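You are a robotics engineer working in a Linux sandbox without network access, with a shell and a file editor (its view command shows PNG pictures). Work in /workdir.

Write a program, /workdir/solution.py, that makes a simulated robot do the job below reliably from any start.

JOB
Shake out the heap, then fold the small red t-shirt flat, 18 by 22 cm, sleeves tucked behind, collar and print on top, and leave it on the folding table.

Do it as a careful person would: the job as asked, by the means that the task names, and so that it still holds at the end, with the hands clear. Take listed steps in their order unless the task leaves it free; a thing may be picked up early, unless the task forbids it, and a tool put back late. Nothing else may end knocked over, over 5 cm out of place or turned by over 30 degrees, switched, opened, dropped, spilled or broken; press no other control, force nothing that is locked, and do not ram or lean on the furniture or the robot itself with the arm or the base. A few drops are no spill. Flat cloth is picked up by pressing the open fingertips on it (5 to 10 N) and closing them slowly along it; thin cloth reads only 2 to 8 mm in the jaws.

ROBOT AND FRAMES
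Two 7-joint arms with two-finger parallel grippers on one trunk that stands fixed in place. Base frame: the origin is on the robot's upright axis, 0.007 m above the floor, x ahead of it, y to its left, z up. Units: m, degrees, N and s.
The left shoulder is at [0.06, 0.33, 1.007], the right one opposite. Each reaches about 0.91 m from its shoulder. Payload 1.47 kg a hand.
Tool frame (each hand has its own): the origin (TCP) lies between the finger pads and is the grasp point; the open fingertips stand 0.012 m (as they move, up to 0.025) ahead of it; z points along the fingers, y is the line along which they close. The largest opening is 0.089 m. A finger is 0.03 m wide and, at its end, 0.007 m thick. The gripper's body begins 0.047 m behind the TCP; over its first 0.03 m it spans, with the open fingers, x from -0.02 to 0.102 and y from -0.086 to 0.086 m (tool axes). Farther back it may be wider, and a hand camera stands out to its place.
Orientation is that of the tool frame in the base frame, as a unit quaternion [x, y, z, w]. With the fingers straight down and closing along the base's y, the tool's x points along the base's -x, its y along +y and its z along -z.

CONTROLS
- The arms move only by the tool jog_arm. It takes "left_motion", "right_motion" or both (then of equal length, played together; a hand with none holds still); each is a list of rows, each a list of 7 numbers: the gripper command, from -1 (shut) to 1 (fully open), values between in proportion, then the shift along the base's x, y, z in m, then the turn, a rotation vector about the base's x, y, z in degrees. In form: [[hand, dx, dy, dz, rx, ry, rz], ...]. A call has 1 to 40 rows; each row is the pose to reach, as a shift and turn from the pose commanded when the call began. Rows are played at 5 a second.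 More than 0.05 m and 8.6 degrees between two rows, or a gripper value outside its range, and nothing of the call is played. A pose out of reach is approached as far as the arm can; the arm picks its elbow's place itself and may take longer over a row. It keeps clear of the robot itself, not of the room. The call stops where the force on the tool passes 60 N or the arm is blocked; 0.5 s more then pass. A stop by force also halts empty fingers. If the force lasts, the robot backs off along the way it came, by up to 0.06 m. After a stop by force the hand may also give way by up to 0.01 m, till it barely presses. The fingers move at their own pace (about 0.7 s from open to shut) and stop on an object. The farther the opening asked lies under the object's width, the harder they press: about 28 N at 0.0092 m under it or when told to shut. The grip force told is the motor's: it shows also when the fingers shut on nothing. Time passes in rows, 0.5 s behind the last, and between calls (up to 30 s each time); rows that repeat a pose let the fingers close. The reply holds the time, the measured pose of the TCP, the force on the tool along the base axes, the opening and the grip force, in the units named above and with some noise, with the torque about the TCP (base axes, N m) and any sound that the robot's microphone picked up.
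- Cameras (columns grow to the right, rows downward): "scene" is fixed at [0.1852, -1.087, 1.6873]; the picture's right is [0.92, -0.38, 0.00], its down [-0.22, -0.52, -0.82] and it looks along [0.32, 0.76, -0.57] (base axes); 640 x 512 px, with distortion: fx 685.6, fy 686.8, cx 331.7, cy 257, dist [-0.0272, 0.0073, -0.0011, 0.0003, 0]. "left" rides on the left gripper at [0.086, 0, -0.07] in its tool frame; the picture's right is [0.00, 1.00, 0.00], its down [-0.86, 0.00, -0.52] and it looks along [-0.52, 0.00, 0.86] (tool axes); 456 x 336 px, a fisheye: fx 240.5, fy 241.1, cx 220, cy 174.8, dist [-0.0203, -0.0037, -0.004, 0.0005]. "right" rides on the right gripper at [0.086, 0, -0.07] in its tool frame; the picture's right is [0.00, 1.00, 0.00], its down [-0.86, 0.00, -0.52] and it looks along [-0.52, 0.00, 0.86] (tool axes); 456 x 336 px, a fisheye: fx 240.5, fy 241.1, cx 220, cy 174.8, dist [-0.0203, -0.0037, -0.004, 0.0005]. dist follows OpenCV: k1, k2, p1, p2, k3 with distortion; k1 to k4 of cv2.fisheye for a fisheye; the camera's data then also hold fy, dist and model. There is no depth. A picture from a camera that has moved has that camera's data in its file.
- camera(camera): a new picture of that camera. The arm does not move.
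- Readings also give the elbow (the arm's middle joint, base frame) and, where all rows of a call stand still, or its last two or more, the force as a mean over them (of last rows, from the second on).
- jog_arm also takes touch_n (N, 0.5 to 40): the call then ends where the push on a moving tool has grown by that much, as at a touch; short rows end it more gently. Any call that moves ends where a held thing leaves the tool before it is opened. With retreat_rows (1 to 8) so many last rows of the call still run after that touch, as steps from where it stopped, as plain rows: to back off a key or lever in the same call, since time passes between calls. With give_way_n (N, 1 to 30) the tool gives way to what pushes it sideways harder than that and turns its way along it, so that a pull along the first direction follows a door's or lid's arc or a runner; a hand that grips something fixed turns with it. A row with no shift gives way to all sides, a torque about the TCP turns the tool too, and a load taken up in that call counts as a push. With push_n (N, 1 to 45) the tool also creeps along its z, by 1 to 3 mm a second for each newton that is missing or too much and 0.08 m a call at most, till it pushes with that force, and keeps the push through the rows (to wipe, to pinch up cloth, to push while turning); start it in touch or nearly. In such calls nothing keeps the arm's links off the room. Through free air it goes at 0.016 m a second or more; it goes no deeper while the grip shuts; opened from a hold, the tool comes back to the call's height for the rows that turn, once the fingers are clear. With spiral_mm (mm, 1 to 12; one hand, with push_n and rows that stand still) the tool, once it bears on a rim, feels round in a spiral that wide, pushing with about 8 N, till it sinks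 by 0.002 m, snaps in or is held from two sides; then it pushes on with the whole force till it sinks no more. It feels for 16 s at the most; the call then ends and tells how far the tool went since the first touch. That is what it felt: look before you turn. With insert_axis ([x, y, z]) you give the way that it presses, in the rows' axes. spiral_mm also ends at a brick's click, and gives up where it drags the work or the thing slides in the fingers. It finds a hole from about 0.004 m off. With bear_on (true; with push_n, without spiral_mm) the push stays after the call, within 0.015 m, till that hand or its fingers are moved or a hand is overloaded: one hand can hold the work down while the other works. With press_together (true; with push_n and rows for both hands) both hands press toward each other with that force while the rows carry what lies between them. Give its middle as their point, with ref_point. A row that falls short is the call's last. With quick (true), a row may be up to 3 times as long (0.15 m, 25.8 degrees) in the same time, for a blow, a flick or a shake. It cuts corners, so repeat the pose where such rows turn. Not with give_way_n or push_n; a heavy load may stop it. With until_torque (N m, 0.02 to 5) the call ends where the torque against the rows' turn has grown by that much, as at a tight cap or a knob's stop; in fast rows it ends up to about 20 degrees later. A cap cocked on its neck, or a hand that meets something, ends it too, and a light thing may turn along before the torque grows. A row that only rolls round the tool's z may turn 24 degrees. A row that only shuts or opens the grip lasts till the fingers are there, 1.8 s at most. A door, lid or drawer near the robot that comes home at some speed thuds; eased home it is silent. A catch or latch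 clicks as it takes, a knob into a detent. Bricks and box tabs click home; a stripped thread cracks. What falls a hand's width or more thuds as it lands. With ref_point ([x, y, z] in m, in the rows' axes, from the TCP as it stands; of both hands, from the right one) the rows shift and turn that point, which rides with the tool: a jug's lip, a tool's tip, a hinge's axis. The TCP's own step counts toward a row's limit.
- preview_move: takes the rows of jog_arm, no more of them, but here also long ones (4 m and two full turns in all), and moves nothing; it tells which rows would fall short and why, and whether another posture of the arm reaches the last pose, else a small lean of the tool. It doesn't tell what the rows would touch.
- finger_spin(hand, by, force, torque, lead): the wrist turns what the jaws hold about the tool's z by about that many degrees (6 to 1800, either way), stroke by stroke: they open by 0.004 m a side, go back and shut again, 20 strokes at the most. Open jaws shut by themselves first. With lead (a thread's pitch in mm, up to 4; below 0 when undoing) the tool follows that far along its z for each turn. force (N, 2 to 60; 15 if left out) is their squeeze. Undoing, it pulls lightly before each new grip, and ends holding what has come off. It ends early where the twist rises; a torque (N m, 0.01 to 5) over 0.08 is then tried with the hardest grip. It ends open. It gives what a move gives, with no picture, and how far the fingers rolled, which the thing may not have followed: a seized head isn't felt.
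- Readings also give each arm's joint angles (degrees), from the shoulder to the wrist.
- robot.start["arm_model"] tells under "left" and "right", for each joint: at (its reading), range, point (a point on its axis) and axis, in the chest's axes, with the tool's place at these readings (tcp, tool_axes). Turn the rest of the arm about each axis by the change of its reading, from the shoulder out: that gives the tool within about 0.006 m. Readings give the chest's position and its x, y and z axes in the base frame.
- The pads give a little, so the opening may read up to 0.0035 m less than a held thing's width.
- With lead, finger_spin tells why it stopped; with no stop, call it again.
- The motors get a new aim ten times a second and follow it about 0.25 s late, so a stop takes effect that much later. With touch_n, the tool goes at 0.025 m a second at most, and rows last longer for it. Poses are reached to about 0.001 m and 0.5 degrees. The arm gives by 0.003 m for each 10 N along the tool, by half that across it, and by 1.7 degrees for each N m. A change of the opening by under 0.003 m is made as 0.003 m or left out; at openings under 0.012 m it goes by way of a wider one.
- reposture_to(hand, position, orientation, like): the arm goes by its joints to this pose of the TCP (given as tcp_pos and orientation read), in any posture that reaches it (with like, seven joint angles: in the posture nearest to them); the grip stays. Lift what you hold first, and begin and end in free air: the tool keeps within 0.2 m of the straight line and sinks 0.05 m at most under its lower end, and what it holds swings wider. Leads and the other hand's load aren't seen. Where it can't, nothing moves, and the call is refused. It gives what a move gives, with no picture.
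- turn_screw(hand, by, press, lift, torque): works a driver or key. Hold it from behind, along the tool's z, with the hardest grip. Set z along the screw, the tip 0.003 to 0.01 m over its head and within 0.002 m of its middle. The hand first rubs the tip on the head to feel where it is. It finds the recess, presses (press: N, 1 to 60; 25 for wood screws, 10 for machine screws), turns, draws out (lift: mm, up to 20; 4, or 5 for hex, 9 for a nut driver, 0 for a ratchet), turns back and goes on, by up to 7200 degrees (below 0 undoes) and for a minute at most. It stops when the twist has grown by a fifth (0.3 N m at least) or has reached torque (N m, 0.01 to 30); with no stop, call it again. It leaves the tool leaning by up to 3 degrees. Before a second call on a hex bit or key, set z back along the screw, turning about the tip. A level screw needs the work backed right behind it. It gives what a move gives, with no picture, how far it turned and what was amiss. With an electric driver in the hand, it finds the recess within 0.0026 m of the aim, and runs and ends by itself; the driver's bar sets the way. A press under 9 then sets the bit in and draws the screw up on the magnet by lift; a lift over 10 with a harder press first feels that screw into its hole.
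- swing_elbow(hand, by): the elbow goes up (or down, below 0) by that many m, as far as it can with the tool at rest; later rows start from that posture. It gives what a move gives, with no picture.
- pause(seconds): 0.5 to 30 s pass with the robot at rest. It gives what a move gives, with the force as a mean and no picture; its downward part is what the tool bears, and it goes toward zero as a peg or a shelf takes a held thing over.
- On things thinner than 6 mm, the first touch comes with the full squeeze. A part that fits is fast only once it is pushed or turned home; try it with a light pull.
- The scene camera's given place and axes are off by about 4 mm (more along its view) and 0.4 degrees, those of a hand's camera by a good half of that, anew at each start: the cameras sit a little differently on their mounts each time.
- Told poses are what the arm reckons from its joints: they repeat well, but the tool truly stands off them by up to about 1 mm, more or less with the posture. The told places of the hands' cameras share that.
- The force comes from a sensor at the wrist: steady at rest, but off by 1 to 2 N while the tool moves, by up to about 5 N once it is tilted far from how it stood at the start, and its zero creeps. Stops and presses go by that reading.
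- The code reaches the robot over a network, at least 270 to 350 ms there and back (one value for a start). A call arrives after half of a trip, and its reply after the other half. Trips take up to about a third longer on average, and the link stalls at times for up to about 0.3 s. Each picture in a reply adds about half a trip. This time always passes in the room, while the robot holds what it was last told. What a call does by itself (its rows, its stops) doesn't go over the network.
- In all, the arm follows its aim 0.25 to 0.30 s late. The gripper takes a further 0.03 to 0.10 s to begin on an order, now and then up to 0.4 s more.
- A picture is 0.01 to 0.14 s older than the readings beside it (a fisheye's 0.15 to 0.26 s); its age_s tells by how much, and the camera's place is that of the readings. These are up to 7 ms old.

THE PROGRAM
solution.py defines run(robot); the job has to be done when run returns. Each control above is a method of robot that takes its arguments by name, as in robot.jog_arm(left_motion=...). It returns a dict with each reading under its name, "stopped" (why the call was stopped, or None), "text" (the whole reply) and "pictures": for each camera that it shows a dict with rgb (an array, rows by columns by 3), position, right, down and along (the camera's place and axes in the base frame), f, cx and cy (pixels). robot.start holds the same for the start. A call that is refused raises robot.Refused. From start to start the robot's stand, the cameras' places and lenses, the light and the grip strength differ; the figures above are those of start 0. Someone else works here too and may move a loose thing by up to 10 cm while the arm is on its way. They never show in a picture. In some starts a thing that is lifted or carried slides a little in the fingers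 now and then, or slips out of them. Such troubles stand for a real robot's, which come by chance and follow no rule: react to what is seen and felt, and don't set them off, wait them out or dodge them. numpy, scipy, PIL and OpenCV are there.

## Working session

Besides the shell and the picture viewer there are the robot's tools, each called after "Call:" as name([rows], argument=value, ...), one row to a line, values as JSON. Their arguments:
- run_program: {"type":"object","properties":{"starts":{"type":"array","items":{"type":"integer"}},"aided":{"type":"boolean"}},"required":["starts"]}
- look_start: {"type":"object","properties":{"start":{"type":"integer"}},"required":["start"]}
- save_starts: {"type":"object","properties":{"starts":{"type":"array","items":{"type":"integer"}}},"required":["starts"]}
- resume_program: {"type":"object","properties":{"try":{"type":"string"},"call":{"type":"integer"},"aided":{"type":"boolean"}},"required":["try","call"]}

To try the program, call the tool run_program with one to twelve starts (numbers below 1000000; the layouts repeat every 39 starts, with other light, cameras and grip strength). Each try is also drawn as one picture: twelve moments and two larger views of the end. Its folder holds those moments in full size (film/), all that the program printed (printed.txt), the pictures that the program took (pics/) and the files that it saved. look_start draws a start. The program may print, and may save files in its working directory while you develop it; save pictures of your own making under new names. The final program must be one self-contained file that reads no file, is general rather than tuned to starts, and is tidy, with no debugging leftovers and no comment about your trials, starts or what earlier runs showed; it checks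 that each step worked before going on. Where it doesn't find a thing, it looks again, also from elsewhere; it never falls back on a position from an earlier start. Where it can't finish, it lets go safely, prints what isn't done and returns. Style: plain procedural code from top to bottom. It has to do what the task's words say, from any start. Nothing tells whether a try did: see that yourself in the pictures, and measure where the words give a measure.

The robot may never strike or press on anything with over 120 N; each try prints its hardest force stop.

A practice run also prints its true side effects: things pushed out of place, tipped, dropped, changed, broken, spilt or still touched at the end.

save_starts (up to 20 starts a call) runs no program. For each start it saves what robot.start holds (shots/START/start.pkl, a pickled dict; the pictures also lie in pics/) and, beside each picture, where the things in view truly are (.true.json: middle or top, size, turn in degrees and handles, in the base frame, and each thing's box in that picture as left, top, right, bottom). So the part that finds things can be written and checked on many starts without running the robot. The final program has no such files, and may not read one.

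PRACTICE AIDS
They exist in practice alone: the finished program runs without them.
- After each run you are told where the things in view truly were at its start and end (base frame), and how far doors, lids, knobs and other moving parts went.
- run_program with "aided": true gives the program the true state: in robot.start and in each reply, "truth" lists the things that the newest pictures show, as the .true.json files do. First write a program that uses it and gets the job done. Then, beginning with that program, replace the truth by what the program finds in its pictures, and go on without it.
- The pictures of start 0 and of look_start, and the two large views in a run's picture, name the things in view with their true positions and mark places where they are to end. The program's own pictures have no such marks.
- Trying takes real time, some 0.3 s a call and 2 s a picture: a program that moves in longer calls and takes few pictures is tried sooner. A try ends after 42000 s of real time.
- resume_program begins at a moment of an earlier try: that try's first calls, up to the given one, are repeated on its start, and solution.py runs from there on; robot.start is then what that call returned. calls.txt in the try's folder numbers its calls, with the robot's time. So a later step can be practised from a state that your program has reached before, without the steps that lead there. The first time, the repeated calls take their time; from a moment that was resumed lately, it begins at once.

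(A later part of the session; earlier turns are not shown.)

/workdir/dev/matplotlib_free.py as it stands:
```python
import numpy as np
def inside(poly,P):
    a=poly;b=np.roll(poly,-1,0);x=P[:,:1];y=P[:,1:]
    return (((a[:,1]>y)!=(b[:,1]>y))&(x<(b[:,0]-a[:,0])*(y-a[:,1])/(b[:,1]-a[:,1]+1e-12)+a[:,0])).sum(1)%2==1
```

```bash
cd /workdir/dev; cat parts/30_handling.py parts/40_shaking.py
```

```text
# ---------------------------------------------------------------- looking and pinching

class Hindered(Exception):
    """A step could not be carried out; the shirt has to be looked at again."""


def perform(rows, what, **options):
    if not rows:
        raise Hindered("found no safe way to " + what)
    if play(rows, **options)["stopped"] and "touch_n" not in options:
        raise Hindered("was stopped trying to " + what)


def parking_poses(hand):
    toward = outward(hand, np.array([0.0, -0.1]))
    for aside, radius in itertools.product((30, 15, 0, -15), (0.32, 0.4)):
        point = at(shoulder(hand)[:2] + radius * heading(toward + SIDE[hand] * aside), 0.24)
        yield point, fingers_down(outward(hand, point)), WIDE


def lookout_poses(hand, nearest, y):
    """Poses from which the hand's camera sees the table from x = `nearest` on, past its own fingers."""
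    for x, z in itertools.product(np.arange(0.0, -0.3, -0.04), (0.66, 0.62, 0.56)):
        tool = fingers_down(0, 39 - np.degrees(np.arctan2(x - nearest, z)))
        point = np.array([x, y, z]) - tool @ HAND_CAMERA
        if wrist_span(hand, point, tool) < WRIST_REACH - 0.005:
            yield point, tool, WIDE


def photograph(camera):
    return top_view(camera, rig["robot"].camera(camera=camera)["pictures"][camera])


def view_from(nearest, y):
    """Park the far arm, raise the near one over the table and take its picture."""
    poses = {rig["far"]: list(parking_poses(rig["far"])), rig["near"]: list(lookout_poses(rig["near"], nearest, y))}
    rows = first(route(dict(zip(poses, pair))) for pair in itertools.product(*[some[:6] for some in poses.values()]))
    if rows:
        perform(rows + rows[-1:], "look at the table", quick=True)
    for hand, options in poses.items():
        if rows and abs(rig["now"][hand + "_joint angles"][2]) < 25:
            continue
        single = None if rows else first(route({hand: pose}, detours=10) for pose in options)
        if single:
            perform(single + single[-1:], "look at the table", quick=True)
        elif not any(unwind(hand, point, tool) for point, tool, _ in options) and not rows and hand == rig["near"]:
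            raise Hindered("found no safe way to look at the table")
    return photograph(rig["near"])


def look():
    """The table from above with the shirt marked; a second picture fills in what the first one misses."""
    view = view_from(FRONT - 0.03, -0.07)
    shirt = shirt_cells(view)
    cut = morph(shirt, cv2.MORPH_DILATE, 0.004) & ~view["seen"] & ~UNDER_WARMER
    if cut.sum() > 30:
        x, y = MAP[cut].mean(0)
        other = view_from(FRONT + (0.1 if x > 0.1 else -0.1), np.clip(y, -0.15, 0.12))
        view["tone"] = np.where(view["seen"][..., None], view["tone"], other["tone"])
        view["seen"] |= other["seen"]
        shirt = shirt_cells(view)
    return {**view, "shirt": shirt}


def pinch_height(tool):
    """Height of the TCP at which the shut fingertips touch the table."""
    return -0.0245 * tool[2, 2] + 0.015 * abs(tool[2, 0])


def pinch_tools(hand, spot):
    """(cost, tool axes) of the ways to set both fingertips on the table at a spot, best first."""
    options, point = [], at(spot["point"], 0.04)
    for aside, tilt in itertools.product(range(0, 360, 15), (0, 15, 30, 42, 52, 60, -20, -35)):
        yaw, askew = spot["closing"] + 90 + aside, abs(wrap(2 * aside)) / 2
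        twist = abs(wrap(yaw - outward(hand, spot["point"])))
        tool = fingers_down(yaw, tilt)
        if askew > spot["leeway"] or twist > 130 or not 0.17 < wrist_span(hand, point, tool) < WRIST_REACH - 0.01:
            continue
        balls = gripper_balls(point, tool)
        forearm = balls[0] + np.outer([0.08, 0.16], [*-heading(outward(hand, balls[0])), 0.3, 0.1])
        if room_gap(np.vstack([balls, forearm])) > 0.02:
            options.append((20 * askew / spot["leeway"] + 0.7 * abs(tilt) + 0.003 * twist ** 2, tool))
    return sorted(options, key=lambda option: option[0])


def descent(spots, tools, begin, margin):
    return plan({hand: [(at(spot["point"], 0.085), tools[hand], grip_for(spot["opening"]), 2),
                        (at(spot["point"], pinch_height(tools[hand]) + 0.016), tools[hand], None, 2)]
                 for hand, spot in spots.items()}, begin, margin=margin, **BRISK)


def approach(spots, goes_on, begin=None, tries=12):
    """Rows that bring each hand's camera over its spot, and the tool axes to pinch with.

    `goes_on` plans, from the arms' state at the pinch, what is to follow; that has to be possible too."""
    choices = itertools.product(*[pinch_tools(hand, spot) for hand, spot in spots.items()])
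    choices = sorted(choices, key=lambda choice: sum(cost for cost, _ in choice))
    for choice in choices[:tries] + choices[tries::len(choices) // (2 * tries) + 1]:
        tools = {hand: tool for hand, (_, tool) in zip(spots, choice)}
        rows = route({hand: (at(spots[hand]["point"] - 0.8 * (tool @ HAND_CAMERA)[:2], 0.125), tool, WIDE)
                      for hand, tool in tools.items()}, {**(begin or posture()), "spare": 1})
        down = rows and descent(spots, tools, rows[-1], 0.012)
        if down and goes_on(down[-1]):
            return rows, tools
    return None


def holds(hand):
    return rig["grip"][hand] == SHUT and rig["now"][hand + "_gripper_width"] > 0.0008


def check_hold(hands):
    if not all(holds(hand) for hand in hands):
        raise Hindered("lost hold of the cloth")


def come_down(view, spots, way):
    """Check the spots from close above and lower the fingertips to them."""
    if not way:
        raise Hindered("found no safe way to reach the shirt")
    rows, tools = way
    perform(rows + rows[-1:], "reach the shirt", quick=True)
    tolerance = (0.3 if area_of(view["shirt"]) < 0.06 or holds(rig["near"]) else 0.15) + 0.08 * rig["setbacks"]
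    for hand, spot in spots.items():
        shift, wrong = local_shift(view, photograph(hand), spot["point"])
        if wrong > tolerance:
            raise Hindered("found the shirt moved")
        spot["point"] = spot["point"] + shift
    perform(descent(spots, tools, posture(), 0.002), "come down on the shirt", quick=True)


def pinch(view, spots, way):
    """Press the open fingertips on the spots and close them slowly along the cloth."""
    come_down(view, spots, way)
    closing = {hand: [(None, None, None, 5), (tcp_of(hand) + 0.001 * UP, None, SHUT, 5), (None, None, SHUT)]
               for hand in spots}
    perform(plan(closing, margin=-1), "pinch the cloth", push_n=8, insert_axis=[0, 0, -1])
    check_hold(spots)


def let_go(hands, away=(0.0, 0.0)):
    """Open the fingers a little and draw them up off the cloth."""
    def leaving(shift, homeward, rise):
        ways = {}
        for hand in hands:
            point, back = tcp_of(hand), -homeward * heading(outward(hand, tcp_of(hand)))
            ways[hand] = [(point + 0.001 * UP, None, max(rig["grip"][hand], grip_for(0.028)), 2),
                          (point + at(shift + 0.3 * back, 0.25 * rise), None, None),
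                          (point + at(shift + back, rise), None, None)]
        return plan(ways, margin=0.0)
    perform(first(leaving(*option) for option in ((away, 0, 0.12), ((0, 0), 0, 0.12), ((0, 0), 0.06, 0.12),
                                                  ((0, 0), 0.03, 0.05), ((0, 0), 0, 0))), "let go")


# ---------------------------------------------------------------- shaking out

LAY_X = -0.16
HEM_CORNERS = np.multiply(HALF_CUT["hem"], [[1, 1], [1, -1]])
CREASE = np.array([(0.012, WIDTH / 2), (0.39, WIDTH / 2)])


def shake_rows(hands, begin, stroke):
    steps = [{hand: (begin[hand]["point"] - drop * UP, None, None) for hand in hands}
             for drop in (stroke, 0, stroke, 0, 0)]
    return plan(together(*steps), begin, **FASTEST)


def shake(hands):
    """Jerk the hanging shirt up and down."""
    rows = first(shake_rows(hands, posture(), stroke) for stroke in (0.13, 0.08, 0.04, 0.0))
    perform(rows, "shake the shirt", quick=True)
    check_hold(hands)


def trail_rows(hand, begin):
    """Rows that hang the shirt from one hand, and rows that then draw it along the table toward the far arm."""
    held, side = begin[hand]["point"], SIDE[rig["far"]]
    lift = at(held[:2] - 0.03 * heading(outward(hand, held)), max(held[2], 0.15))
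    for half, z, toward, x in itertools.product((0.23, 0.15), (0.54, 0.45), (side, -side), (-0.07, -0.1)):
        ys = np.array([0.03 - half, 0.11 - half, half]) * toward - 0.05
        poses = [(point, relaxed(hand, point), None) for point in np.column_stack([[x] * 3, ys, [z, z - 0.09, 0.045]])]
        up = plan({hand: [(lift, None, None, 2), poses[0]]}, begin, **BRISK)
        out = up and plan({hand: poses[1:]}, up[-1], **BRISK)
        if out and shake_rows([hand], up[-1], 0.08):
            return up, out
    return None, None


def shake_by_one_hand(hand):
    up, out = trail_rows(hand, posture())
    perform(up, "lift the shirt", quick=True)
    rig["airborne"] = True
    shake([hand])
    perform(out, "draw the shirt out", quick=True)
    let_go([hand])


def span_of(state):
    """The line from the right hand to the left: its middle, the way it faces and its length."""
    left, right = state["left"]["point"][:2], state["right"]["point"][:2]
    return (left + right) / 2, wrap(bearing(left - right) - 90), np.linalg.norm(left - right)


def yaw_of(tool):
    """The side that the camera would be on if the fingers were swung straight down."""
    return np.degrees(np.arctan2(tool[1, 0] + tool[0, 1], tool[0, 0] - tool[1, 1]))


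def both_hands(begin, middle, facing, gap, z):
    """Waypoints at the ends of a level line; the hands turn along with it as far as is easy."""
    step = {}
    for hand in HANDS:
        point = at(middle + SIDE[hand] * gap / 2 * heading(facing + 90), z)
        yaw = yaw_of(begin[hand]["tool"]) + facing - span_of(begin)[1]
        yaw = outward(hand, point) + np.clip(wrap(yaw - outward(hand, point)), -75, 75)
        step[hand] = point, relaxed(hand, point, yaw), None
    return step


def stretch_rows(begin, gap):
    middle, facing, _ = span_of(begin)
    return plan(together(both_hands(begin, middle, facing, gap, begin["left"]["point"][2])), begin, step=0.01)


def hoist_rows(begin):
    """Rows that lift two pinches and turn the shirt to hang along the table's front, with room to stretch it."""
    middle, facing, gap = span_of(begin)
    for lead, goal in itertools.product((0.0, 0.2), ((-0.11, -0.06), (-0.14, -0.02), (-0.13, -0.1), (-0.2, -0.06))):
        steps = [both_hands(begin, middle + max(share, lead) * (goal - middle), (1 - share) * facing, gap,
                            0.13 + 0.3 * share ** 0.6) for share in np.linspace(0, 1, 3 + int(abs(facing) / 25))]
        rows = plan(together(*steps), begin, **BRISK)
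        if rows and stretch_rows(rows[-1], 0.52):
            return rows
    return None


def stretch():
    """Draw the hands apart until the cloth between them is just taut."""
    perform(first(stretch_rows(posture(), gap) for gap in (0.52, 0.48, 0.42)), "stretch the shirt", touch_n=3)
    check_hold(HANDS)


def fling_rows(begin, end, facing, travel, depth):
    """Rows to the start of a swing, and the swing that throws the shirt out and lays it down."""
    gap, way = span_of(begin)[2] - 0.005, heading(facing)
    ahead = np.array([1, 1, 1, 1, 1, 1, 0.95, 0.7, 0.35, 0]) * travel - [0.22, 0.22, 0.12, 0, 0, 0, 0, 0, 0, 0]
    heights = 0.04 + np.array([0.39, 0.41, 0.38, 0.32, 0.43, 0.36, 0.22, 0.11, 0.06, 0]) * min(1, depth / 0.38)
    steps = [both_hands(begin, end + x * way, facing, gap, z) for x, z in zip(ahead, heights)]
    ready = plan(together(both_hands(begin, end + (travel - 0.09) * way, facing, gap, heights[0])), begin, **BRISK)
    swing = ready and plan(together(*steps), ready[-1], **FASTEST)
    return (ready, swing) if swing and len(swing) == len(steps) else None


def site_cost(places):
    """How awkward these places are to pinch at, the first two of them with both hands at once."""
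    awkward = np.maximum(-0.3 - places[:, 1], places[:, 1] - np.interp(places[:, 0], [-0.1, 0], [0.2, 0.09]))
    return 40 * (awkward.clip(0) ** 2).sum() + 0.3 * min(crowding(*places[:2]), crowding(*places[1::-1]), 1.5) ** 2


def lay_sites(gap, depth, wanted, y):
    """Where the hands may end, which way they throw and how far they travel back, best first.

    The hanging shirt should land at `y`, or else where its `wanted` points are easy to pinch."""
    sites = []
    for facing, middle in itertools.product((0, 15, -15) if y is None else (0,), np.arange(-0.22, 0.08, 0.01)):
        half = gap / 2 * heading(facing + 90)
        end = np.array([LAY_X + abs(half[0]), middle])
        if y is None:
            cost = site_cost(np.vstack([end + spun(wanted, facing), end + half, end - half])) + 0.004 * abs(facing)
        else:
            cost = 10 * abs(middle - y)
        for travel in np.arange(0, 0.25, 0.03):
            if all(np.linalg.norm(at(end + travel * heading(facing) + SIDE[hand] * half, min(depth + 0.09, 0.47))
                                  - shoulder(hand)) < 0.89 for hand in HANDS):
                sites.append((cost - travel, end, facing, travel))
    return [site[1:] for site in sorted(sites, key=lambda site: site[0])]


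def hung(grips, points):
    """Points of the cut when the shirt hangs from two grips: how far below them and to the left of their middle."""
    along = unit(grips[0] - grips[1])
    below = across(along) * np.sign(([0.22, 0.0] - grips[0]) @ across(along) + 1e-9)
    return (points - (grips[0] + grips[1]) / 2) @ np.column_stack([below, along])


def shake_by_both_hands(grips, y=None):
    """Lift, stretch and shake the pinched shirt and throw it out flat; `grips` are the held points of the cut."""
    perform(hoist_rows(posture()), "lift the shirt", quick=True)
    rig["airborne"] = True
    check_hold(HANDS)
    stretch()
    shake(HANDS)
    stretch()
    gap = span_of(posture())[2]
    depth, wanted = np.interp(gap, [0.36, 0.46], [0.35, 0.29]), [(0.25, 0.2), (0.25, -0.2)]
    if grips is not None and abs(np.linalg.norm(grips[0] - grips[1]) - gap) < 0.06:
        depth, wanted = max(hung(grips, CUT)[:, 0].max(), 0.27), hung(grips, HEM_CORNERS)
        if throws_needed(grips) < 1:
            wanted = hung(grips, np.vstack([CREASE * [1, SIDE[rig["near"]]], [(0.3, 0.19), (0.3, -0.19)]]))
    sites = lay_sites(gap, depth, wanted, y)
    ready, swing = first(fling_rows(posture(), *site, depth) for site in sites) or (None, None)
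    perform(ready, "carry the shirt", quick=True)
    perform(swing, "lay the shirt out", quick=True)
    log("laid", gap, span_of(swing[3])[0] - span_of(swing[-1])[0], span_of(swing[-1])[:2])
    landed = np.zeros_like(ON_TABLE)
    for camera in ("scene", *HANDS):
        landed |= cloth_cells(photograph(camera)) & ON_TABLE & (MAP[..., 0] > span_of(posture())[0][0] + 0.03)
        if area_of(landed) > 0.006:
            return let_go(HANDS, (-0.02, 0.0))
    raise Hindered("did not get the shirt onto the table")


def put_down():
    """After a setback: bring what is still held onto the table and open the hands."""
    keeper = first(hand for hand in (rig["near"], rig["far"]) if holds(hand) and rig["airborne"])
    others = [hand for hand in HANDS if hand != keeper and rig["grip"][hand] < 0.9]
    if others:
        let_go(others)
    if keeper:
        rows = first(route({OTHER[keeper]: pose}) for pose in parking_poses(OTHER[keeper]))
        if rows:
            play(rows, quick=True)
        up, out = trail_rows(keeper, posture())
        low = at(np.clip(tcp_of(keeper)[:2], (-0.08, -0.2), (0.1, 0.05)), 0.06)
        rows = up + out if up else plan({keeper: [(low, relaxed(keeper, low), None)]}, margin=0.0)
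        if rows:
            play(rows, quick=True)
        let_go([keeper])


def crowding(left, right):
    """0 where both hands can pinch at these points with ease, up to 1 where they hardly can, more where not."""
    shares = np.linspace(0, 1, 12)[:, None]
    arms = [point + shares * (shoulder(hand)[:2] - point) for hand, point in zip(HANDS, (left, right))]
    reach = max(np.linalg.norm(arm[0] - arm[-1]) for arm in arms)
    apart = np.linalg.norm(arms[0][:, None] - arms[1], axis=2)
    passing = min(apart[-1].min(), apart[:, -1].min())
    warmer = np.linalg.norm(np.maximum([0.05, 0.21] - np.vstack(arms), 0), axis=1).min()
    crossed = abs(wrap(bearing(left - right) - 90 + rig["yaw"]))
    return max(0, (reach - 0.82) / 0.05, (0.15 - apart.min()) / 0.16, (0.21 - passing) / 0.09, (0.12 - warmer) / 0.05,
               (crossed - 70) / 50)


def throws_needed(grips):
    """About how many throws have to follow one by these grips, until the shirt has been thrown by its hem."""
    distances = np.linalg.norm(HEM_CORNERS[:, None] - grips, axis=2).min(1)
    if distances.max() < 0.08:
        return 4 * distances.max()
    flap, held = -hung(grips, CUT)[:, 0].min(), distances < 0.07
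    hidden = ~held & (hung(grips, HEM_CORNERS)[:, 0] < flap + 0.03)
    return 2 - held.any() + hidden.sum() + 4 * flap


def corner_spots(view, lie):
    """Places to pinch at the corners of the lying shirt, with the point of the cut there and a measure of doubt."""
    spots = []
    for corner, inward, bend in corners_of(view["shirt"]):
        grip = on_cut(lie, corner)
        near = np.linalg.norm(lie["rim"] - corner, axis=1) < 0.05
        doubt = 0.6 * (1 - lie["match"][near].mean()) + 5 * min(CUT_TREE.query(grip)[0], 0.1) if lie["sure"] else 0
        depth = 0.008 if lie["sure"] and doubt < 0.2 else 0.018
        point = np.maximum(corner + depth * inward, [FRONT + 0.016, RIGHT + 0.016])
        if view["shirt"][cell_of(point)]:
            spots.append({"point": point, "closing": bearing(inward), "leeway": 90, "opening": 0.04,
                          "grip": on_cut(lie, point) * [1, -1 if lie["face_up"] else 1],
                          "doubt": doubt + max(0, 1 - bend / 70)})
    return spots


def making_way(begin, spot):
    """Rows that carry the near hand's pinch round to where it lets the far hand reach its spot."""
    near, far = rig["near"], rig["far"]
    held = begin[near]["point"][:2]
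    start = bearing(held - spot["point"])
    radius = np.clip(0.85 * np.linalg.norm(held - spot["point"]), 0.22, 0.3)
    for angle in sorted(SIDE[near] * np.array([-20, 10, 40, 70, 95]), key=lambda angle: abs(angle - start)):
        arc = [at(spot["point"] + radius * heading(angle), 0.11) for angle in np.linspace(start, angle, 4)[1:]]
        if arc[-1][1] > RIGHT - 0.08 and crowding(**{near: arc[-1][:2], far: spot["point"]}) < 0.6:
            rows = plan({near: [(at(held - 0.01 * heading(outward(near, held)), 0.07), None, None)]
                         + [(point, relaxed(near, point), None) for point in arc]}, begin, step=0.06, swing=20)
            if rows and approach({far: spot}, hoist_rows, rows[-1], tries=4):
                return rows
    return None


def pinch_pair(view, pair):
    """Pinch two corners, at once or one after the other; False, with nothing moved, if neither can be done."""
    near, far = rig["near"], rig["far"]
    way = crowding(pair["left"]["point"], pair["right"]["point"]) < 1 and approach(pair, hoist_rows)
    if way:
        pinch(view, pair, way)
        return True
    way = approach({near: pair[near]}, lambda state: making_way(state, pair[far]), tries=2)
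    if way:
        pinch(view, {near: pair[near]}, way)
        perform(making_way(posture(), pair[far]), "make way for the other hand", quick=True)
        pinch(view, {far: pair[far]}, approach({far: pair[far]}, hoist_rows))
    return bool(way)


def pair_cost(left, right, sure):
    """The lower, the sooner a throw by these two spots leads to the shirt lying flat."""
    cost = left["doubt"] + right["doubt"] + 0.3 * min(1, crowding(left["point"], right["point"]))
    if not sure:
        return cost - 4 * np.linalg.norm(left["point"] - right["point"])
    grips = np.array([left["grip"], right["grip"]])
    needed, repeats = throws_needed(grips), sum(np.abs(grips - earlier).max() < 0.06 for earlier in rig["tried"])
    return cost + needed + repeats * (0.3 if needed < 1 else 1.2)


def shake_out(view, lie, by_both):
    """One round of shaking, by the most promising corners that the hands can take."""
    near, spots, middle = rig["near"], corner_spots(view, lie), MAP[view["shirt"]].mean(0)
    options = [(7 + spot["doubt"] - 5 * np.linalg.norm(spot["point"] - middle), [spot]) for spot in spots]
    if by_both:
        pairs = itertools.product(*[[spot for spot in spots if pinch_tools(hand, spot)] for hand in HANDS])
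        options += [(pair_cost(left, right, lie["sure"]), [left, right]) for left, right in pairs
                    if np.linalg.norm(left["point"] - right["point"]) > 0.19]
    options.sort(key=lambda option: option[0] + rig["luck"].random() * (0.15 + 0.5 * rig["setbacks"]))
    for cost, chosen in options:
        if len(chosen) == 2:
            closing = bearing(chosen[0]["point"] - chosen[1]["point"])
            grips = np.array([spot["grip"] for spot in chosen]) if lie["sure"] else None
            log("pair", cost, chosen[0]["point"], chosen[1]["point"], grips)
            if pinch_pair(view, {hand: {**spot, "closing": closing} for hand, spot in zip(HANDS, chosen)}):
                rig["tried"] += [grips] if lie["sure"] else []
                return shake_by_both_hands(grips)
        else:
            way = approach({near: chosen[0]}, lambda state: trail_rows(near, state)[1], tries=4)
            if way:
                pinch(view, {near: chosen[0]}, way)
                return shake_by_one_hand(near)
    raise Hindered("found no corner of the shirt within reach")
```

```bash
cd /workdir/dev; cat parts/50_folding.py e12.py xdev.py mk.py; cat wt.sh sub.py brief.py
```

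```text
# ---------------------------------------------------------------- folding

def carry_rows(spots, begin, least=-1.0):
    """Rows that carry pinched cloth over in an arc, the wrists leaning ahead so that its edge falls forward."""
    for ease in [ease for ease in (1.0, 0.7, 0.35, 0.0, -0.35, -0.8) if ease >= least]:
        ways = {}
        for hand, spot in spots.items():
            point, tool, travel = begin[hand]["point"], begin[hand]["tool"], spot["travel"]
            leans = np.degrees(np.arcsin(-tool[:2, 2] @ unit(travel)))
            roll = np.radians(ease and ease * spot["lean"] - leans) * at(across(unit(travel)), 0)
            end = at(point[:2] + travel, pinch_height(turn(roll) @ tool) + spot["layers"])
            shares = np.array([0, 0.06, 0.2, 0.4, 0.6, 0.8, 0.94, 1])
            heights = np.maximum(2 * spot["apex"] * np.sqrt(shares * (1 - shares)), spot["rise"] * (1 - shares ** 2))
            ways[hand] = [(point + share * (end - point) + height * UP, turn(share * roll) @ tool, None)
                          for share, height in zip(shares, heights)]
        rows = plan(ways, begin, step=0.03, margin=0.006)
        if rows:
            rig["ease"] = ease
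            return rows
    return None


def carry(view, spots, least=-1.0):
    """Fold the cloth at the spots over by their travel; False, with nothing moved, if the arms can't."""
    way = approach(spots, lambda state: carry_rows(spots, state, least))
    log("carry", {hand: (spot["point"], spot["travel"]) for hand, spot in spots.items()}, bool(way) or rig["why"])
    if way:
        pinch(view, spots, way)
        perform(carry_rows(spots, posture()), "fold the cloth over")
        log("ease", rig["ease"], [(round(bearing(tool[:2, 1])), round(np.degrees(np.arccos(-tool[2, 2])))) for tool in way[1].values()])
        let_go(spots, 0.03 * unit(sum(spot["travel"] for spot in spots.values())))
    return bool(way)


def measured(lie, points):
    """How far points lie from the hem toward the collar, and to the left of the shirt's middle line."""
    return spun(points - lie["hem"], -lie["angle"]).T


def flap_spots(view, lie, side, inner=0.0):
    """Where to pinch what stands out at one side of the fold's width: at the sleeve and at the hem.

    With `inner`, the spots keep that far from the shirt's ends."""
    rim = outline(view["shirt"])
    along, aside = measured(lie, rim)
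    outward_way = side * heading(lie["angle"] + 90)
    spots = []
    for part, slant in (((along > 0.22) & (along < LENGTH - inner), -0.2), ((along < 0.16) & (along > inner - 0.05), 0.15)):
        tip = np.argmax(np.where(part, side * aside - slant * along, -1))
        excess = side * aside[tip] - WIDTH / 2
        inward = unit(MAP[view["shirt"] & (np.linalg.norm(MAP - rim[tip], axis=-1) < 0.04)].mean(0) - rim[tip])
        point = np.maximum(rim[tip] + 0.01 * inward, [FRONT + 0.016, RIGHT + 0.016])
        reach = (point - lie["hem"]) @ outward_way - WIDTH / 2
        if excess > 0.018:
            spots.append({"point": point, "closing": lie["angle"] + 90, "leeway": 90, "opening": 0.035,
                          "excess": excess, "travel": -max(2 * reach - 0.004, excess + 0.01) * outward_way,
                          "rise": 0.005, "apex": 0.01 + 0.5 * reach, "lean": 45, "layers": 0.012})
    return spots


def fold_side(view, lie, side):
    """Fold a side in with both hands, or else its widest part with one."""
    for inner in (0.0, 0.09, 0.13):
        spots = sorted(flap_spots(view, lie, side, inner), key=lambda spot: -spot["excess"])
        options = [dict(zip(HANDS, pair)) for pair in itertools.permutations(spots, 2)
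                   if crowding(pair[0]["point"], pair[1]["point"]) < 1]
        options += [{hand: spot} for spot in spots for hand in (rig["near"], rig["far"])]
        if any(carry(view, option) for option in options):
            return
    raise Hindered("could not reach the shirt's side")


def crease_ends(view, lie, side, aside):
    """Spots for both hands at the ends of a line from hem to shoulder, so that the shirt will land on its face."""
    stations = np.arange(-0.03, 0.45, CELL)
    line = lie["hem"] + spun(np.column_stack([stations, np.full_like(stations, side * aside)]), lie["angle"])
    line = line[view["shirt"][cell_of(line)] & (line > [FRONT + 0.004, RIGHT + 0.004]).all(1)]
    if len(line) * CELL < 0.34:
        return None
    ends = [line[6], line[-8]][::side if lie["face_up"] else -side]
    return {hand: {"point": point, "closing": lie["angle"] + 90, "leeway": 45, "opening": 0.035,
                   "grip": on_cut(lie, point) * [1, -1 if lie["face_up"] else 1]} for hand, point in zip(HANDS, ends)}


def side_to_begin(view, lie):
    """The side of the shirt that lies flat enough, and within reach, to be folded first; None if neither does."""
    marks = np.array([(0.06, 0.154), (0.13, 0.153), (0.2, 0.152), (0.395, 0.11), (0.41, 0.07), (0.0, 0.09)])
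    sides = []
    for side in (1, -1):
        pair = crease_ends(view, lie, side, WIDTH / 2)
        off = cKDTree(lie["rim"]).query(placed(lie, marks * [1, side]))[0]
        log("side", side, (1000 * off).round().astype(int).tolist().__repr__(), pair and crowding(pair["left"]["point"], pair["right"]["point"]))
        if pair and np.all(off < [0.02, 0.016, 0.016, 0.014, 0.014, 0.04]):
            sides.append((crowding(pair["left"]["point"], pair["right"]["point"]), side))
    flat = lie["sure"] and area_of(view["shirt"]) > 0.1
    return min(sides)[1] if flat and sides and min(sides)[0] < 1 else None


def lay_by_crease(view, lie, side, aside):
    """Hang the shirt from its first crease and lay it on its face with that crease along the table's front.

    Returns how it should lie then, or None where the hands can't take it."""
    pair = crease_ends(view, lie, side, aside)
    log("pair", 0, pair and (pair["left"]["point"], pair["right"]["point"]), "crease")
    if not pair or not pinch_pair(view, pair):
        return None
    side = 1 if pair["left"]["grip"][0] > pair["right"]["grip"][0] else -1
    shake_by_both_hands(np.array([spot["grip"] for spot in pair.values()]), -0.075 - 0.025 * side)
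    return {"angle": 90 * side, "side": side}


def creased_lie(view, earlier):
    """How the shirt lies once a side is folded in, found from its straight crease and its collar."""
    rim, side, best = outline(view["shirt"]), earlier["side"], []
    for angle in earlier["angle"] + np.arange(-30, 30.1, 0.5):
        outward_way = side * heading(angle + 90)
        offsets = rim[normals_of(rim) @ outward_way > 0.9] @ outward_way
        if len(offsets):
            votes = np.exp(-((offsets[:, None] - offsets) / 0.008) ** 2).sum(1)
            best.append((votes.max(), angle, offsets[votes.argmax()]))
    votes, angle, offset = max(best)
    hem = spun([(rim @ heading(angle)).max() - LENGTH, side * (offset - WIDTH / 2)], angle)
    return {"hem": hem, "angle": angle, "size": 1.0, "side": side, "face_up": False, "crease": 0.004 * votes}


def shoulder_spots(view, lie, rise, towed=0.0):
    """Spots at the strip's upper corners. Lifting them by `rise` first draws the hem nearer, for a shorter way."""
    rim, way = outline(view["shirt"]), heading(lie["angle"])
    along, aside = measured(lie, rim)
    points = np.array([rim[np.argmax(along + 0.8 * side * aside)] - spun([NECK_DEPTH, side * 0.012], lie["angle"])
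                       for side in (lie["side"], -lie["side"])])
    drawn = np.interp(rise, [0.01, 0.15, 0.19, 0.233], [0, 0.07, 0.105, 0.15])
    travel = 2 * (measured(lie, points)[0].mean() - LENGTH + HEIGHT) - 0.005 - drawn
    return {hand: {"point": np.maximum(point - towed * way, [FRONT + 0.016, RIGHT + 0.016]),
                   "closing": lie["angle"] + CLOSING, "leeway": 75, "opening": 0.035, "travel": -travel * way,
                   "rise": rise, "apex": APEX, "lean": 45, "layers": 0.015}
            for hand, point in zip((rig["far"], rig["near"]), points)}


def fold_in_half(view, lie):
    """Carry both shoulders over to the hem; False, with nothing moved, if the hands can't from here."""
    return any(carry(view, shoulder_spots(view, lie, rise), least) for least in (0.7, 0.0) for rise in RISES)


def tow(view, lie):
    """Draw the strip along by its hem, to where both hands can take its shoulders."""
    way = heading(lie["angle"])
    along, aside = measured(lie, MAP[view["shirt"]])
    hem = lie["hem"] + (along[np.abs(aside) < 0.015].min() + 0.01) * way
    for distance in np.arange(0.04, 0.3, 0.04):
        spots = shoulder_spots(view, lie, 0.233, distance - 0.01)
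        if approach(spots, lambda state: carry_rows(spots, state, 0.0)) and (hem - distance * way)[1] > RIGHT + 0.02:
            spot = {"point": hem, "closing": lie["angle"], "leeway": 90, "opening": 0.035, "travel": -distance * way,
                    "rise": 0.005, "apex": 0.012, "lean": 0, "layers": 0.006}
            if any(carry(view, {hand: spot}) for hand in (rig["far"], rig["near"])):
                return
    raise Hindered("could not reach the shoulders")
traced('pinch','stretch','let_go')
def run(robot):
    global NECK_DEPTH,APEX,RISES,CLOSING
    pickstart(robot); k=list(DEV).index(NO)
    NECK_DEPTH=(0.006,0.012)[k%2]; APEX=(0.14,0.09)[k//2%2]; RISES=((0.01,0.19,0.233),(0.19,0.233))[k in(3,10)]; CLOSING=(0,0,90)[k%3]
    log('variant',NO,dict(nd=NECK_DEPTH,ap=APEX,cl=CLOSING))
    try: main()
    except Exception:
        import traceback; print(traceback.format_exc())
def main():
    unroll(); shaken=False; lie=None; step='shake'; folds=0
    while rig['now']['t']<330:
        try:
            v=look(); rig['airborne']=False
            if area_of(v['shirt'])<0.005: return print('GONE')
            if step=='shake':
                lie=recognise(v)
                log('lie',lie['score'],lie['sure'],'up' if lie['face_up'] else 'down',wrap(lie['angle']),lie['size'],'area',area_of(v['shirt']))
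                side=shaken and side_to_begin(v,lie)
                if side and not lie['face_up']:
                    fold_side(v,lie,side); step='carry'; lie['side']=side; folds=0
                else:
                    new=side and lay_by_crease(v,lie,side,WIDTH/2+0.003)
                    if new: lie,step,folds=new,'narrow',0
                    elif rig['now']['t']>225: return
                    else: shake_out(v,lie,shaken); shaken=True
            elif step=='carry':
                E=[s['excess'] for s in flap_spots(v,lie,lie['side'])]; log('excess',E); folds+=1
                al,asd=measured(lie,outline(v['shirt']))
                if (lie['side']*asd)[(al<0.06)|(al>0.38)].max()>WIDTH/2+0.03 and E and folds<3: fold_side(v,lie,lie['side'])
                else:
                    c=creased_lie(v,lie); log('crease',c)
                    lie=lay_by_crease(v,c,lie['side'],WIDTH/2-0.01); step='narrow' if lie else 'shake'; folds=0
            elif step=='narrow':
                lie=creased_lie(v,lie); log('crease',lie); folds+=1
                E={s:[sp['excess'] for sp in flap_spots(v,lie,s)] for s in(1,-1)}; side=max(E,key=lambda s:max(E[s],default=0)); log('excess',E)
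                if E[side] and folds<4: fold_side(v,lie,side)
                elif fold_in_half(v,lie): step='inspect'
                else: tow(v,lie)
            else:
                photograph('scene'); P=MAP[v['shirt']]; log('rect',np.array(cv2.minAreaRect(P.astype('f4'))[1]),area_of(print_cells(v))*1e4); return
            rig['setbacks']=0
        except Hindered as e:
            log('HINDERED',str(e),rig.get('why')); rig['setbacks']+=1
            if rig['setbacks']>4: return
            if rig['airborne']: step='shake'
            try: put_down()
            except Hindered as e: log('HINDERED again',str(e),rig.get('why'))

# ================= development harness
import pickle, time, builtins
def print(*a,**k):
    with open('log.txt','a') as f: builtins.print(*a,**k,file=f)
def short(v):
    if isinstance(v,np.ndarray): return str(v.round(3).tolist()) if v.size<=4 else '.'
    if isinstance(v,(float,np.floating)): return f'{v:.3f}'
    if isinstance(v,dict): return '.' if 'rgb' in v or 'joints' in str(v.get('left',''))[:2000] else '{'+' '.join(f'{k}:{short(x)}' for k,x in v.items())+'}'
    if isinstance(v,(list,tuple)): return '('+' '.join(map(short,v))+')' if len(v)<6 else '.'
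    return str(v)[:40]
def log(*a): print('  ',*map(short,a))
def status(tag=''):
    r=rig['now']
    print(f"{r['t']:.0f}s/{time.time()-rig['w']:.0f}",tag,*[f"{h[0]}{short(tcp_of(h))}w{r[h+'_gripper_width']*1000:.1f}" for h in HANDS if rig['grip'][h]<0])
def traced(*names):
    for n in names:
        def w(*a,_f=globals()[n],_n=n,**k):
            try: return _f(*a,**k)
            finally: status(_n)
        globals()[n]=w
class Spy:
    def __init__(s,r): s.r=r; s.start=r.start; s.Refused=r.Refused
    def __getattr__(s,n): return getattr(s.r,n)
    def jog_arm(s,**k):
        t=rig['now']['t']; r=s.r.jog_arm(**k); keep=lambda d:{a:b for a,b in d.items() if a.startswith(('left_','right_')) or a in('t','stopped')}
        with open('jogs.pk','ab') as f: pickle.dump((keep(rig['now']),k,keep(r)),f)
        if r['stopped'] and 'as was asked' not in r['stopped']: print('  STOPPED',r['stopped'])
        for l in r['text'].split('\n'):
            if l and not l.startswith(('t:','left_','right_','chest','left joints','right joints','stops so','hardest','stopped in')): print('  >',l)
        return r
    def reposture_to(s,**k):
        print('  reposture',k['hand'],rig['now'][k['hand']+'_joint angles'],np.round(k['like']),rig['now']['t']); r=s.r.reposture_to(**k); print('    ->',r[k['hand']+'_joint angles'],r['t'],r['stopped']); return r
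    def camera(s,camera):
        r=s.r.camera(camera=camera); rig['n']+=1
        t=[t for t in r.get('truth',[]) if 'shirt' in t['name']]
        rig['truth']={k:(to_table(v) if k in('centre','corners','own_corners','neck') else v) for k,v in t[0].items()} if t else None
        tag='scene' if camera=='scene' else 'top' if tcp_of(camera)[2]>0.35 else 'near'
        pickle.dump(dict(pic=r['pictures'][camera],R=rig['axes'],o=rig['origin'],truth=rig['truth'],tag=tag,memo=rig.get('memo'),start={k:rig['start'][k] for k in('arm_model','chest position','chest axes')},r={k:v for k,v in rig['now'].items() if k not in('pictures','text','arm_model')}),open(f"s{rig['n']:03d}_{tag}_{camera}.pkl",'wb'))
        if tag=='top': print(f"== s{rig['n']:03d} {rig['now']['t']:.0f}s",rig['truth'] and rig['truth']['lies_open'])
        return r
def init(robot):
    st={**START0,**{k:v for k,v in robot.start.items() if k not in('arm_model','chest position','chest axes')}}
    rig.update(robot=Spy(robot),start=st,now=robot.start,n=0,w=time.time())
    if 'left_tcp_pos' not in robot.start: rig['now']=robot.pause(seconds=0.5)
    rig['grip']={h:(rig['now'][h+'_gripper_width']/0.0445-1 if rig['now'][h+'_gripper_width']>0.02 else -1.0) for h in HANDS}
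    set_frame(YAW,ORG); rig['near']=min(HANDS,key=lambda h:np.linalg.norm(shoulder(h)[:2]-[0,-0.05])); rig.update(far=OTHER[rig['near']],setbacks=0,tried=[],airborne=False,why=None,luck=np.random.default_rng(0))
def unroll():
    for h in HANDS:
        q=np.array(rig['now'][h+'_joint angles']); ax=arm_pose(h,q)[3][6]
        perform(first(plan({h:[(0.5*(p+tcp_of(h)),turn(-ax*np.radians(q[6])*0.45)@tool_of(h),None),(p,M,None)]},**BRISK) for p,M,_ in parking_poses(h) for p in [p+0.08*UP]),'unroll',quick=True)
import sys
from util import *
def block(starts):
    D={}
    for i in starts:
        R,o=true_frame(i);s=load(i)
        D[i]=(np.degrees(np.arctan2(R[1,0],R[0,0])).item(),o.tolist(),{k:s[k] for k in('arm_model','chest position','chest axes','left_tcp_pos')})
    return f"\nDEV={D!r}\n"+'''
def pickstart(robot):
    global YAW,ORG,START0,NO
    NO=min(DEV,key=lambda i:np.linalg.norm(np.array(DEV[i][2]['left_tcp_pos'])-robot.start.get('left_tcp_pos',0)))
    YAW,ORG,START0=DEV[NO]; init(robot)
'''
src=''.join(open(f).read() for f in sorted(glob.glob('parts/[1-8]*.py')))
open('/workdir/solution.py','w').write(src+open('xdev.py').read()+block(map(int,sys.argv[2:]))+open(sys.argv[1]).read())
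#!/bin/bash
rm -rf /tmp/fake/w_start*; export OMP_NUM_THREADS=1 OPENBLAS_NUM_THREADS=1
echo "$@" | xargs -n1 -P2 timeout 200 python3 world.py
python3 brief.py /tmp/fake/w_start*
def sub(f,a,b):
    s=open(f).read(); assert s.count(a)==1,(f,a,s.count(a)); open(f,'w').write(s.replace(a,b))
def cut(f,a,b,new):
    s=open(f).read(); i=s.index(a); j=s.index(b,i+1) if b else len(s); open(f,'w').write(s[:i]+new+s[j:])
M,V,R,H,S,F=['parts/'+n+'.py' for n in('10_motion','20_vision','25_shirt','30_handling','40_shaking','50_folding')]
"""one line per run"""
import sys,re
import numpy as np
M={'H':(0,.155),'A':(.247,.152),'C':(.233,.196),'T':(.315,.246),'S':(.378,.15),'N':(.42,.048)}
def name(g):
    d,k=min((np.hypot(g[0]-x,abs(g[1])-y),k) for k,(x,y) in M.items()); return (k if d<0.06 else '?')+'rl'[g[1]>0]
for d in sorted(sys.argv[1:],key=lambda d:int(d.split('start')[-1])):
    out=[];pend=None;n=0;t=''
    for l in open(d+'/log.txt'):
        w=l.split()
        if not w: continue
        if w[0]=='==': out.append(f"|{w[3][1:]}"); t=w[2]; n=0
        elif w[0]=='pair':
            m=re.search(r'(\[\[.*\]\])',l); pend=''.join(map(name,eval(m.group(1)))) if m else 'CREASE' if 'crease' in l else '??'; pend='-'*n+pend; n+=1
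        elif w[0]=='carry': out.append(('F2' if l.count(':(')==2 else 'F1') if w[-1]=='True' else '.')
        elif len(w)>1 and w[1]=='pinch' and pend: out.append(pend+('s' if l.count(']w')==1 else '')); pend=None
        elif w[0]=='HINDERED': out.append('!<'+' '.join(w[1:]).replace('found no safe way to','nw')[:70]+'>')
        elif w[0] in('rect','GONE','STOPPED','done','Not') or 'Error' in w[0]: out.append(l.strip()[:60])
    print(d.split('start')[-1],t,' '.join(out))
```

```bash
cd /workdir/dev; cat world.py util.py; cat ../shots/0/pics/000_scene.true.json | head -c 3000; ls
```

```text
"""fake robot with an origami shirt, for logic + kinematics tests"""
from fake import *
from matplotlib_free import inside
from scipy import ndimage
HALF=np.array([(0,-0.42),(0.155,-0.42),(0.152,-0.173),(0.196,-0.187),(0.246,-0.105),(0.15,-0.042),(0.048,0),(0.028,-0.014),(0,-0.017)])
POLY=np.vstack([HALF,HALF[-2:0:-1]*[-1,1]])
G=np.stack(np.meshgrid(np.arange(-.25,.25,.002),np.arange(-.43,.01,.002)),-1).reshape(-1,2); G=G[inside(POLY,G)]
def un(v): return v/np.linalg.norm(v)
def ac(v): return np.array([-v[1],v[0]])
class World(Fake):
    def __init__(s,i,seed=0):
        super().__init__(i); s.R,s.o=true_frame(i); s.rng=np.random.default_rng(seed+i); s.held={}; s.high=False; s.rays={}
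        s.U=G*s.rng.uniform(.97,1.03); s.X=s.U.copy(); s.up=np.ones(len(G),bool); s.lay=np.zeros(len(G))
        for k in range(4):
            a=s.rng.uniform(0,7); s.fold(s.X.mean(0)+0.03*np.array([np.cos(a),np.sin(a)]),np.array([np.cos(a),np.sin(a)]))
        s.X+=[-0.19-s.X[:,0].min(),0.0-s.X[:,1].mean()]
    def flat(s,c,ang,up):
        d=np.array([np.cos(ang),np.sin(ang)]); s.X=c+np.outer(s.U[:,1]+0.21,d)-np.outer(s.U[:,0],ac(d))*(1 if up else -1); s.up[:]=up; s.lay[:]=0
    def fold(s,p,n,top=True):
        d=(s.X-p)@n; m=d>0; s.X[m]-=2*np.outer(d[m],n); s.up[m]^=True; s.lay[m]=(2*s.lay.max()+1 if top else 2*s.lay.min()-1)-s.lay[m]
    def tcp(s,h): return (np.array(s.r[h+'_tcp_pos'])-s.o)@s.R
    def jog_arm(s,**k):
        if 'touch_n' in k and len(s.held)==2 and s.tcp('left')[2]>0.2:
            g=np.linalg.norm(s.U[s.held['left']]-s.U[s.held['right']])
            n=1+sum(np.linalg.norm(np.array(s.r['left_tcp_pos'])+a[1:4]-s.r['right_tcp_pos']-b[1:4])<g for a,b in zip(k['left_motion'],k['right_motion'])); cut=n<len(k['left_motion'])
            k['left_motion']=k['left_motion'][:n];k['right_motion']=k['right_motion'][:n]; r=super().jog_arm(**k)
            if cut: r['stopped']='as was asked'
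            return r
        before={h:s.tcp(h) for h in('left','right')}
        r=super().jog_arm(**k)
        for h in('left','right'):
            if h+'_motion' in k and k[h+'_motion'][-1][0]<-0.99 and h not in s.held:
                d=np.linalg.norm(s.X-s.tcp(h)[:2],axis=1); s.held[h]=np.argmin(np.maximum(d,0.004)-1e-6*s.lay)
        s.high|=any(s.tcp(h)[2]>0.3 for h in s.held)
        if len(s.held)==2 and s.tcp('left')[2]<0.1<before['left'][2]: s.dir=before['left'][:2]+np.array(k['left_motion'][-5][1:4])@s.R[:,:2]-s.tcp('left')[:2]
        opened=[h for h in s.held if r[h+'_gripper_width']>0.01]
        if len(opened)==1<len(s.held): del s.held[opened[0]]; opened=[]
        if s.held and (opened or (s.high and all(s.tcp(h)[2]<0.1 for h in s.held))):
            P=[(before[h] if opened else s.tcp(h))[:2] for h in s.held]; tw=np.sign(before[list(s.held)[0]][1]-P[0][1]+1e-9); I=list(s.held.values()); U=s.U-s.U[I[0]]
            if not s.high:
                p=s.X[I].mean(0); q=np.mean(P,0)
                if np.linalg.norm(q-p)<0.012 or getattr(s,'laid',0): pass
                elif (q-p)@(p-s.X.mean(0))>0: s.X+=q-p
                else: s.fold((p+q)/2,un(p-q))
            elif len(I)==2:
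                e=un(U[I[1]]); E=un(P[1]-P[0]); sg=np.sign(U.mean(0)@ac(e)); SG=np.sign(ac(E)@s.dir)
                s.X=P[0]+np.outer(U@e,E)+np.outer(U@ac(e),ac(E))*sg*SG; s.up[:]=sg*SG>0; s.lay[:]=0; s.fold(P[0]-0.022*SG*ac(E),-SG*ac(E),s.rng.random()<.5)
            else:
                e=un(U.mean(0)); s.X=P[0]+tw*(np.outer(U@e,[0,1])+np.outer(U@ac(e),[-1,0])); s.up[:]=True; s.lay[:]=0
                for n in([1,-.25*tw],[-1,-.25*tw])*3: s.fold(P[0]-[0,0.06*tw],un(np.array(n)),s.rng.random()<.5)
            s.laid=not opened; s.held={} if opened else s.held; s.high=False
        return r
    def camera(s,camera):
        p=dict(s.start['pictures'][camera])
        if camera not in s.rays:
            H,W=p['rgb'].shape[:2]; s.rays[camera]=ray({**p,'right':[1,0,0],'down':[0,1,0],'along':[0,0,1]},np.stack(np.meshgrid(np.arange(W),np.arange(H)),-1)).reshape(H,W,3)
        if camera!='scene':
            M=Rot.from_quat(s.r[camera+'_orientation']).as_matrix(); p.update(position=s.r[camera+'_tcp_pos']+M@[0.086,0,-0.07],right=M[:,1],down=M@un(np.array([-.86,0,-.52])),along=M@un(np.array([-.52,0,.86])))
        D=s.rays[camera]@np.array([p['right'],p['down'],p['along']])@s.R; e=(p['position']-s.o)@s.R; Q=e[:2]+D[...,:2]*(-e[2]/np.minimum(D[...,2:],-1e-3))
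        col=np.tile(np.array([150,40,45],np.uint8),(len(G),1)); u,v=np.abs(G[:,0]),-G[:,1]
        col[s.up&(u<.044)&((abs(v-.09)<.014)|(abs(v-.175)<.014))]=(215,215,205); col[s.up&(u<.066)&(abs(v-.138)<.011)]=(200,170,30)
        im=np.full((600,700,3),180,np.uint8); o=np.argsort(s.lay,kind='stable'); ij=((s.X[o]+[.5,.7])/.002)
        J=(ij[:,None]+[(.25,.25),(.75,.25),(.25,.75),(.75,.75)]).astype(int).reshape(-1,2); im[J[:,0],J[:,1]]=np.repeat(col[o],4,0)
        p['rgb']=cv2.remap(im,((Q[...,1]+.7)/.002).astype('f4'),((Q[...,0]+.5)/.002).astype('f4'),1,borderValue=(180,180,180))
        K=[np.argmin(np.linalg.norm(G-q,axis=1)) for q in((-.155,-.42),(.155,-.42),(.246,-.105),(-.246,-.105),(0,0))]; B=np.c_[s.X[K],np.zeros(5)]@s.R.T+s.o
        return {'text':'','pictures':{camera:p},'truth':[dict(name='shirt',own_corners=B[:4],neck=B[4],lies_open=round((im[...,0]!=180).sum()/len(G)*0.9,2))]}
if __name__=='__main__':
    for i in sys.argv[1:]:
        d=f'/tmp/fake/w_start{i}'; os.system(f'rm -rf {d}; mkdir -p {d}'); os.chdir(d)
        sp=importlib.util.spec_from_file_location('sol','/workdir/solution.py');m=importlib.util.module_from_spec(sp);sp.loader.exec_module(m)
        try: m.run(World(int(i)%39,int(i)//39))
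        except Exception:
            import traceback; print('start',i,traceback.format_exc()[-500:])
import pickle,numpy as np,json,cv2,glob,os
def load(i):
    return pickle.load(open(f'/workdir/shots/{i}/start.pkl','rb'))
def things(i):
    th={}
    for c in ['scene','left','right']:
        for t in json.load(open(f'/workdir/shots/{i}/pics/000_{c}.true.json'))['things']: th[t['name']]=t
    return th
def Rz(a): return np.array([[np.cos(a),-np.sin(a),0],[np.sin(a),np.cos(a),0],[0,0,1]])
def true_frame(i):
    th=things(i)
    if 'towel warmer door' in th and 'folding table' not in th:
        d=th['towel warmer door']; v=np.array(d['pivot'])-np.array(d['handles'][0])
        # in table frame pivot (0.074,0.629), handle (0.034,0.245)
        a=np.arctan2(v[1],v[0])-np.arctan2(0.384,0.040); R=Rz(a)
        return R,np.array(d['handles'][0])-R@np.array([0.034,0.245,0.2])
    if 'folding table' not in th: return None,None
    T=th['folding table']; return Rz(np.radians(T['yaw']+90)),np.array(T['top'])
def project(pic,P):
    P=np.asarray(P,float); d=P-np.asarray(pic['position'])
    x=d@np.asarray(pic['right']);y=d@np.asarray(pic['down']);z=d@np.asarray(pic['along'])
    k=pic['dist']
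    if pic['model']=='fisheye':
        r=np.hypot(x,y)+1e-12; t=np.arctan2(r,z); t2=t*t
        td=t*(1+t2*(k[0]+t2*(k[1]+t2*(k[2]+t2*k[3])))); u=x/r*td; v=y/r*td; ok=t<1.15
    else:
        ok=z>0.05; z=np.maximum(z,0.05); x=x/z;y=y/z;r2=x*x+y*y; g=1+r2*(k[0]+r2*(k[1]+r2*k[4]))
        u=x*g+2*k[2]*x*y+k[3]*(r2+2*x*x); v=y*g+k[2]*(r2+2*y*y)+2*k[3]*x*y; ok&=r2<1.2
    return np.stack([np.where(ok,pic['cx']+pic['f']*u,-9),np.where(ok,pic['cy']+pic['fy']*v,-9)],-1)
def ray(pic,uv):
    K=np.array([[pic['f'],0,pic['cx']],[0,pic['fy'],pic['cy']],[0,0,1]])
    uv=np.asarray(uv,float).reshape(-1,1,2)
    n=(cv2.fisheye.undistortPoints if pic['model']=='fisheye' else cv2.undistortPoints)(uv,K,np.asarray(pic['dist'],float)).reshape(-1,2)
    d=n[:,:1]*np.asarray(pic['right'])+n[:,1:]*np.asarray(pic['down'])+np.asarray(pic['along'])
    return d/np.linalg.norm(d,axis=1,keepdims=True)
{"time_s": 0.0, "things": [{"name": "small red t-shirt", "centre": [0.578, -0.111, 0.872], "corners": [[0.49, -0.136, 0.865], [0.65, -0.195, 0.86], [0.639, -0.028, 0.848], [0.512, 0.007, 0.859]], "top_z": 0.931, "own_corners": [[0.639, -0.105, 0.848], [0.558, -0.133, 0.883], [0.514, 0.0, 0.847], [0.651, -0.165, 0.847]], "lies_open": 0.21, "neck": [0.537, -0.113, 0.855], "box": [269, 263, 388, 338]}, {"name": "towel warmer door", "centre": [0.726, 0.303, 1.045], "handles": [[0.67, 0.13, 1.046]], "moves": "turns", "axis": [0.0, 0.0, -1.0], "pivot": [0.715, 0.512, 1.016], "now": 0.0, "shut_open": [0.0, 110.0], "box": [283, 36, 359, 216]}, {"name": "towel warmer switch", "centre": [0.725, 0.154, 0.88], "handles": [[0.723, 0.159, 0.88]], "moves": "turns", "axis": [0.0, 0.0, -1.0], "pivot": [0.726, 0.154, 0.88], "now": -7.0, "shut_open": [-7.0, 7.0], "box": [340, 209, 345, 219]}]}brief.py
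chain.py
chain2.py
chain3.py
chain4.py
dv.py
e0.py
e1.py
e10.py
e11.py
e12.py
e2.py
e3.py
e4.py
e5.py
e6.py
e7.py
e8.py
e9.py
fake.py
fres.py
fv.py
kin.py
matplotlib_free.py
mk.py
mkset.py
mont.py
parts
parts_v1
parts_v2
sub.py
t1.py
t10.py
t11.py
t12.py
t13.py
t14.py
t15.py
t16.py
t17.py
t18.py
t19.py
t2.py
t20.py
t21.py
t22.py
t23.py
t24.py
t3.py
t4.py
t5.py
t6.py
t7.py
t8.py
t9.py
tops.py
tp.py
util.py
world.py
wt.sh
xdev.py
xlib.py
```

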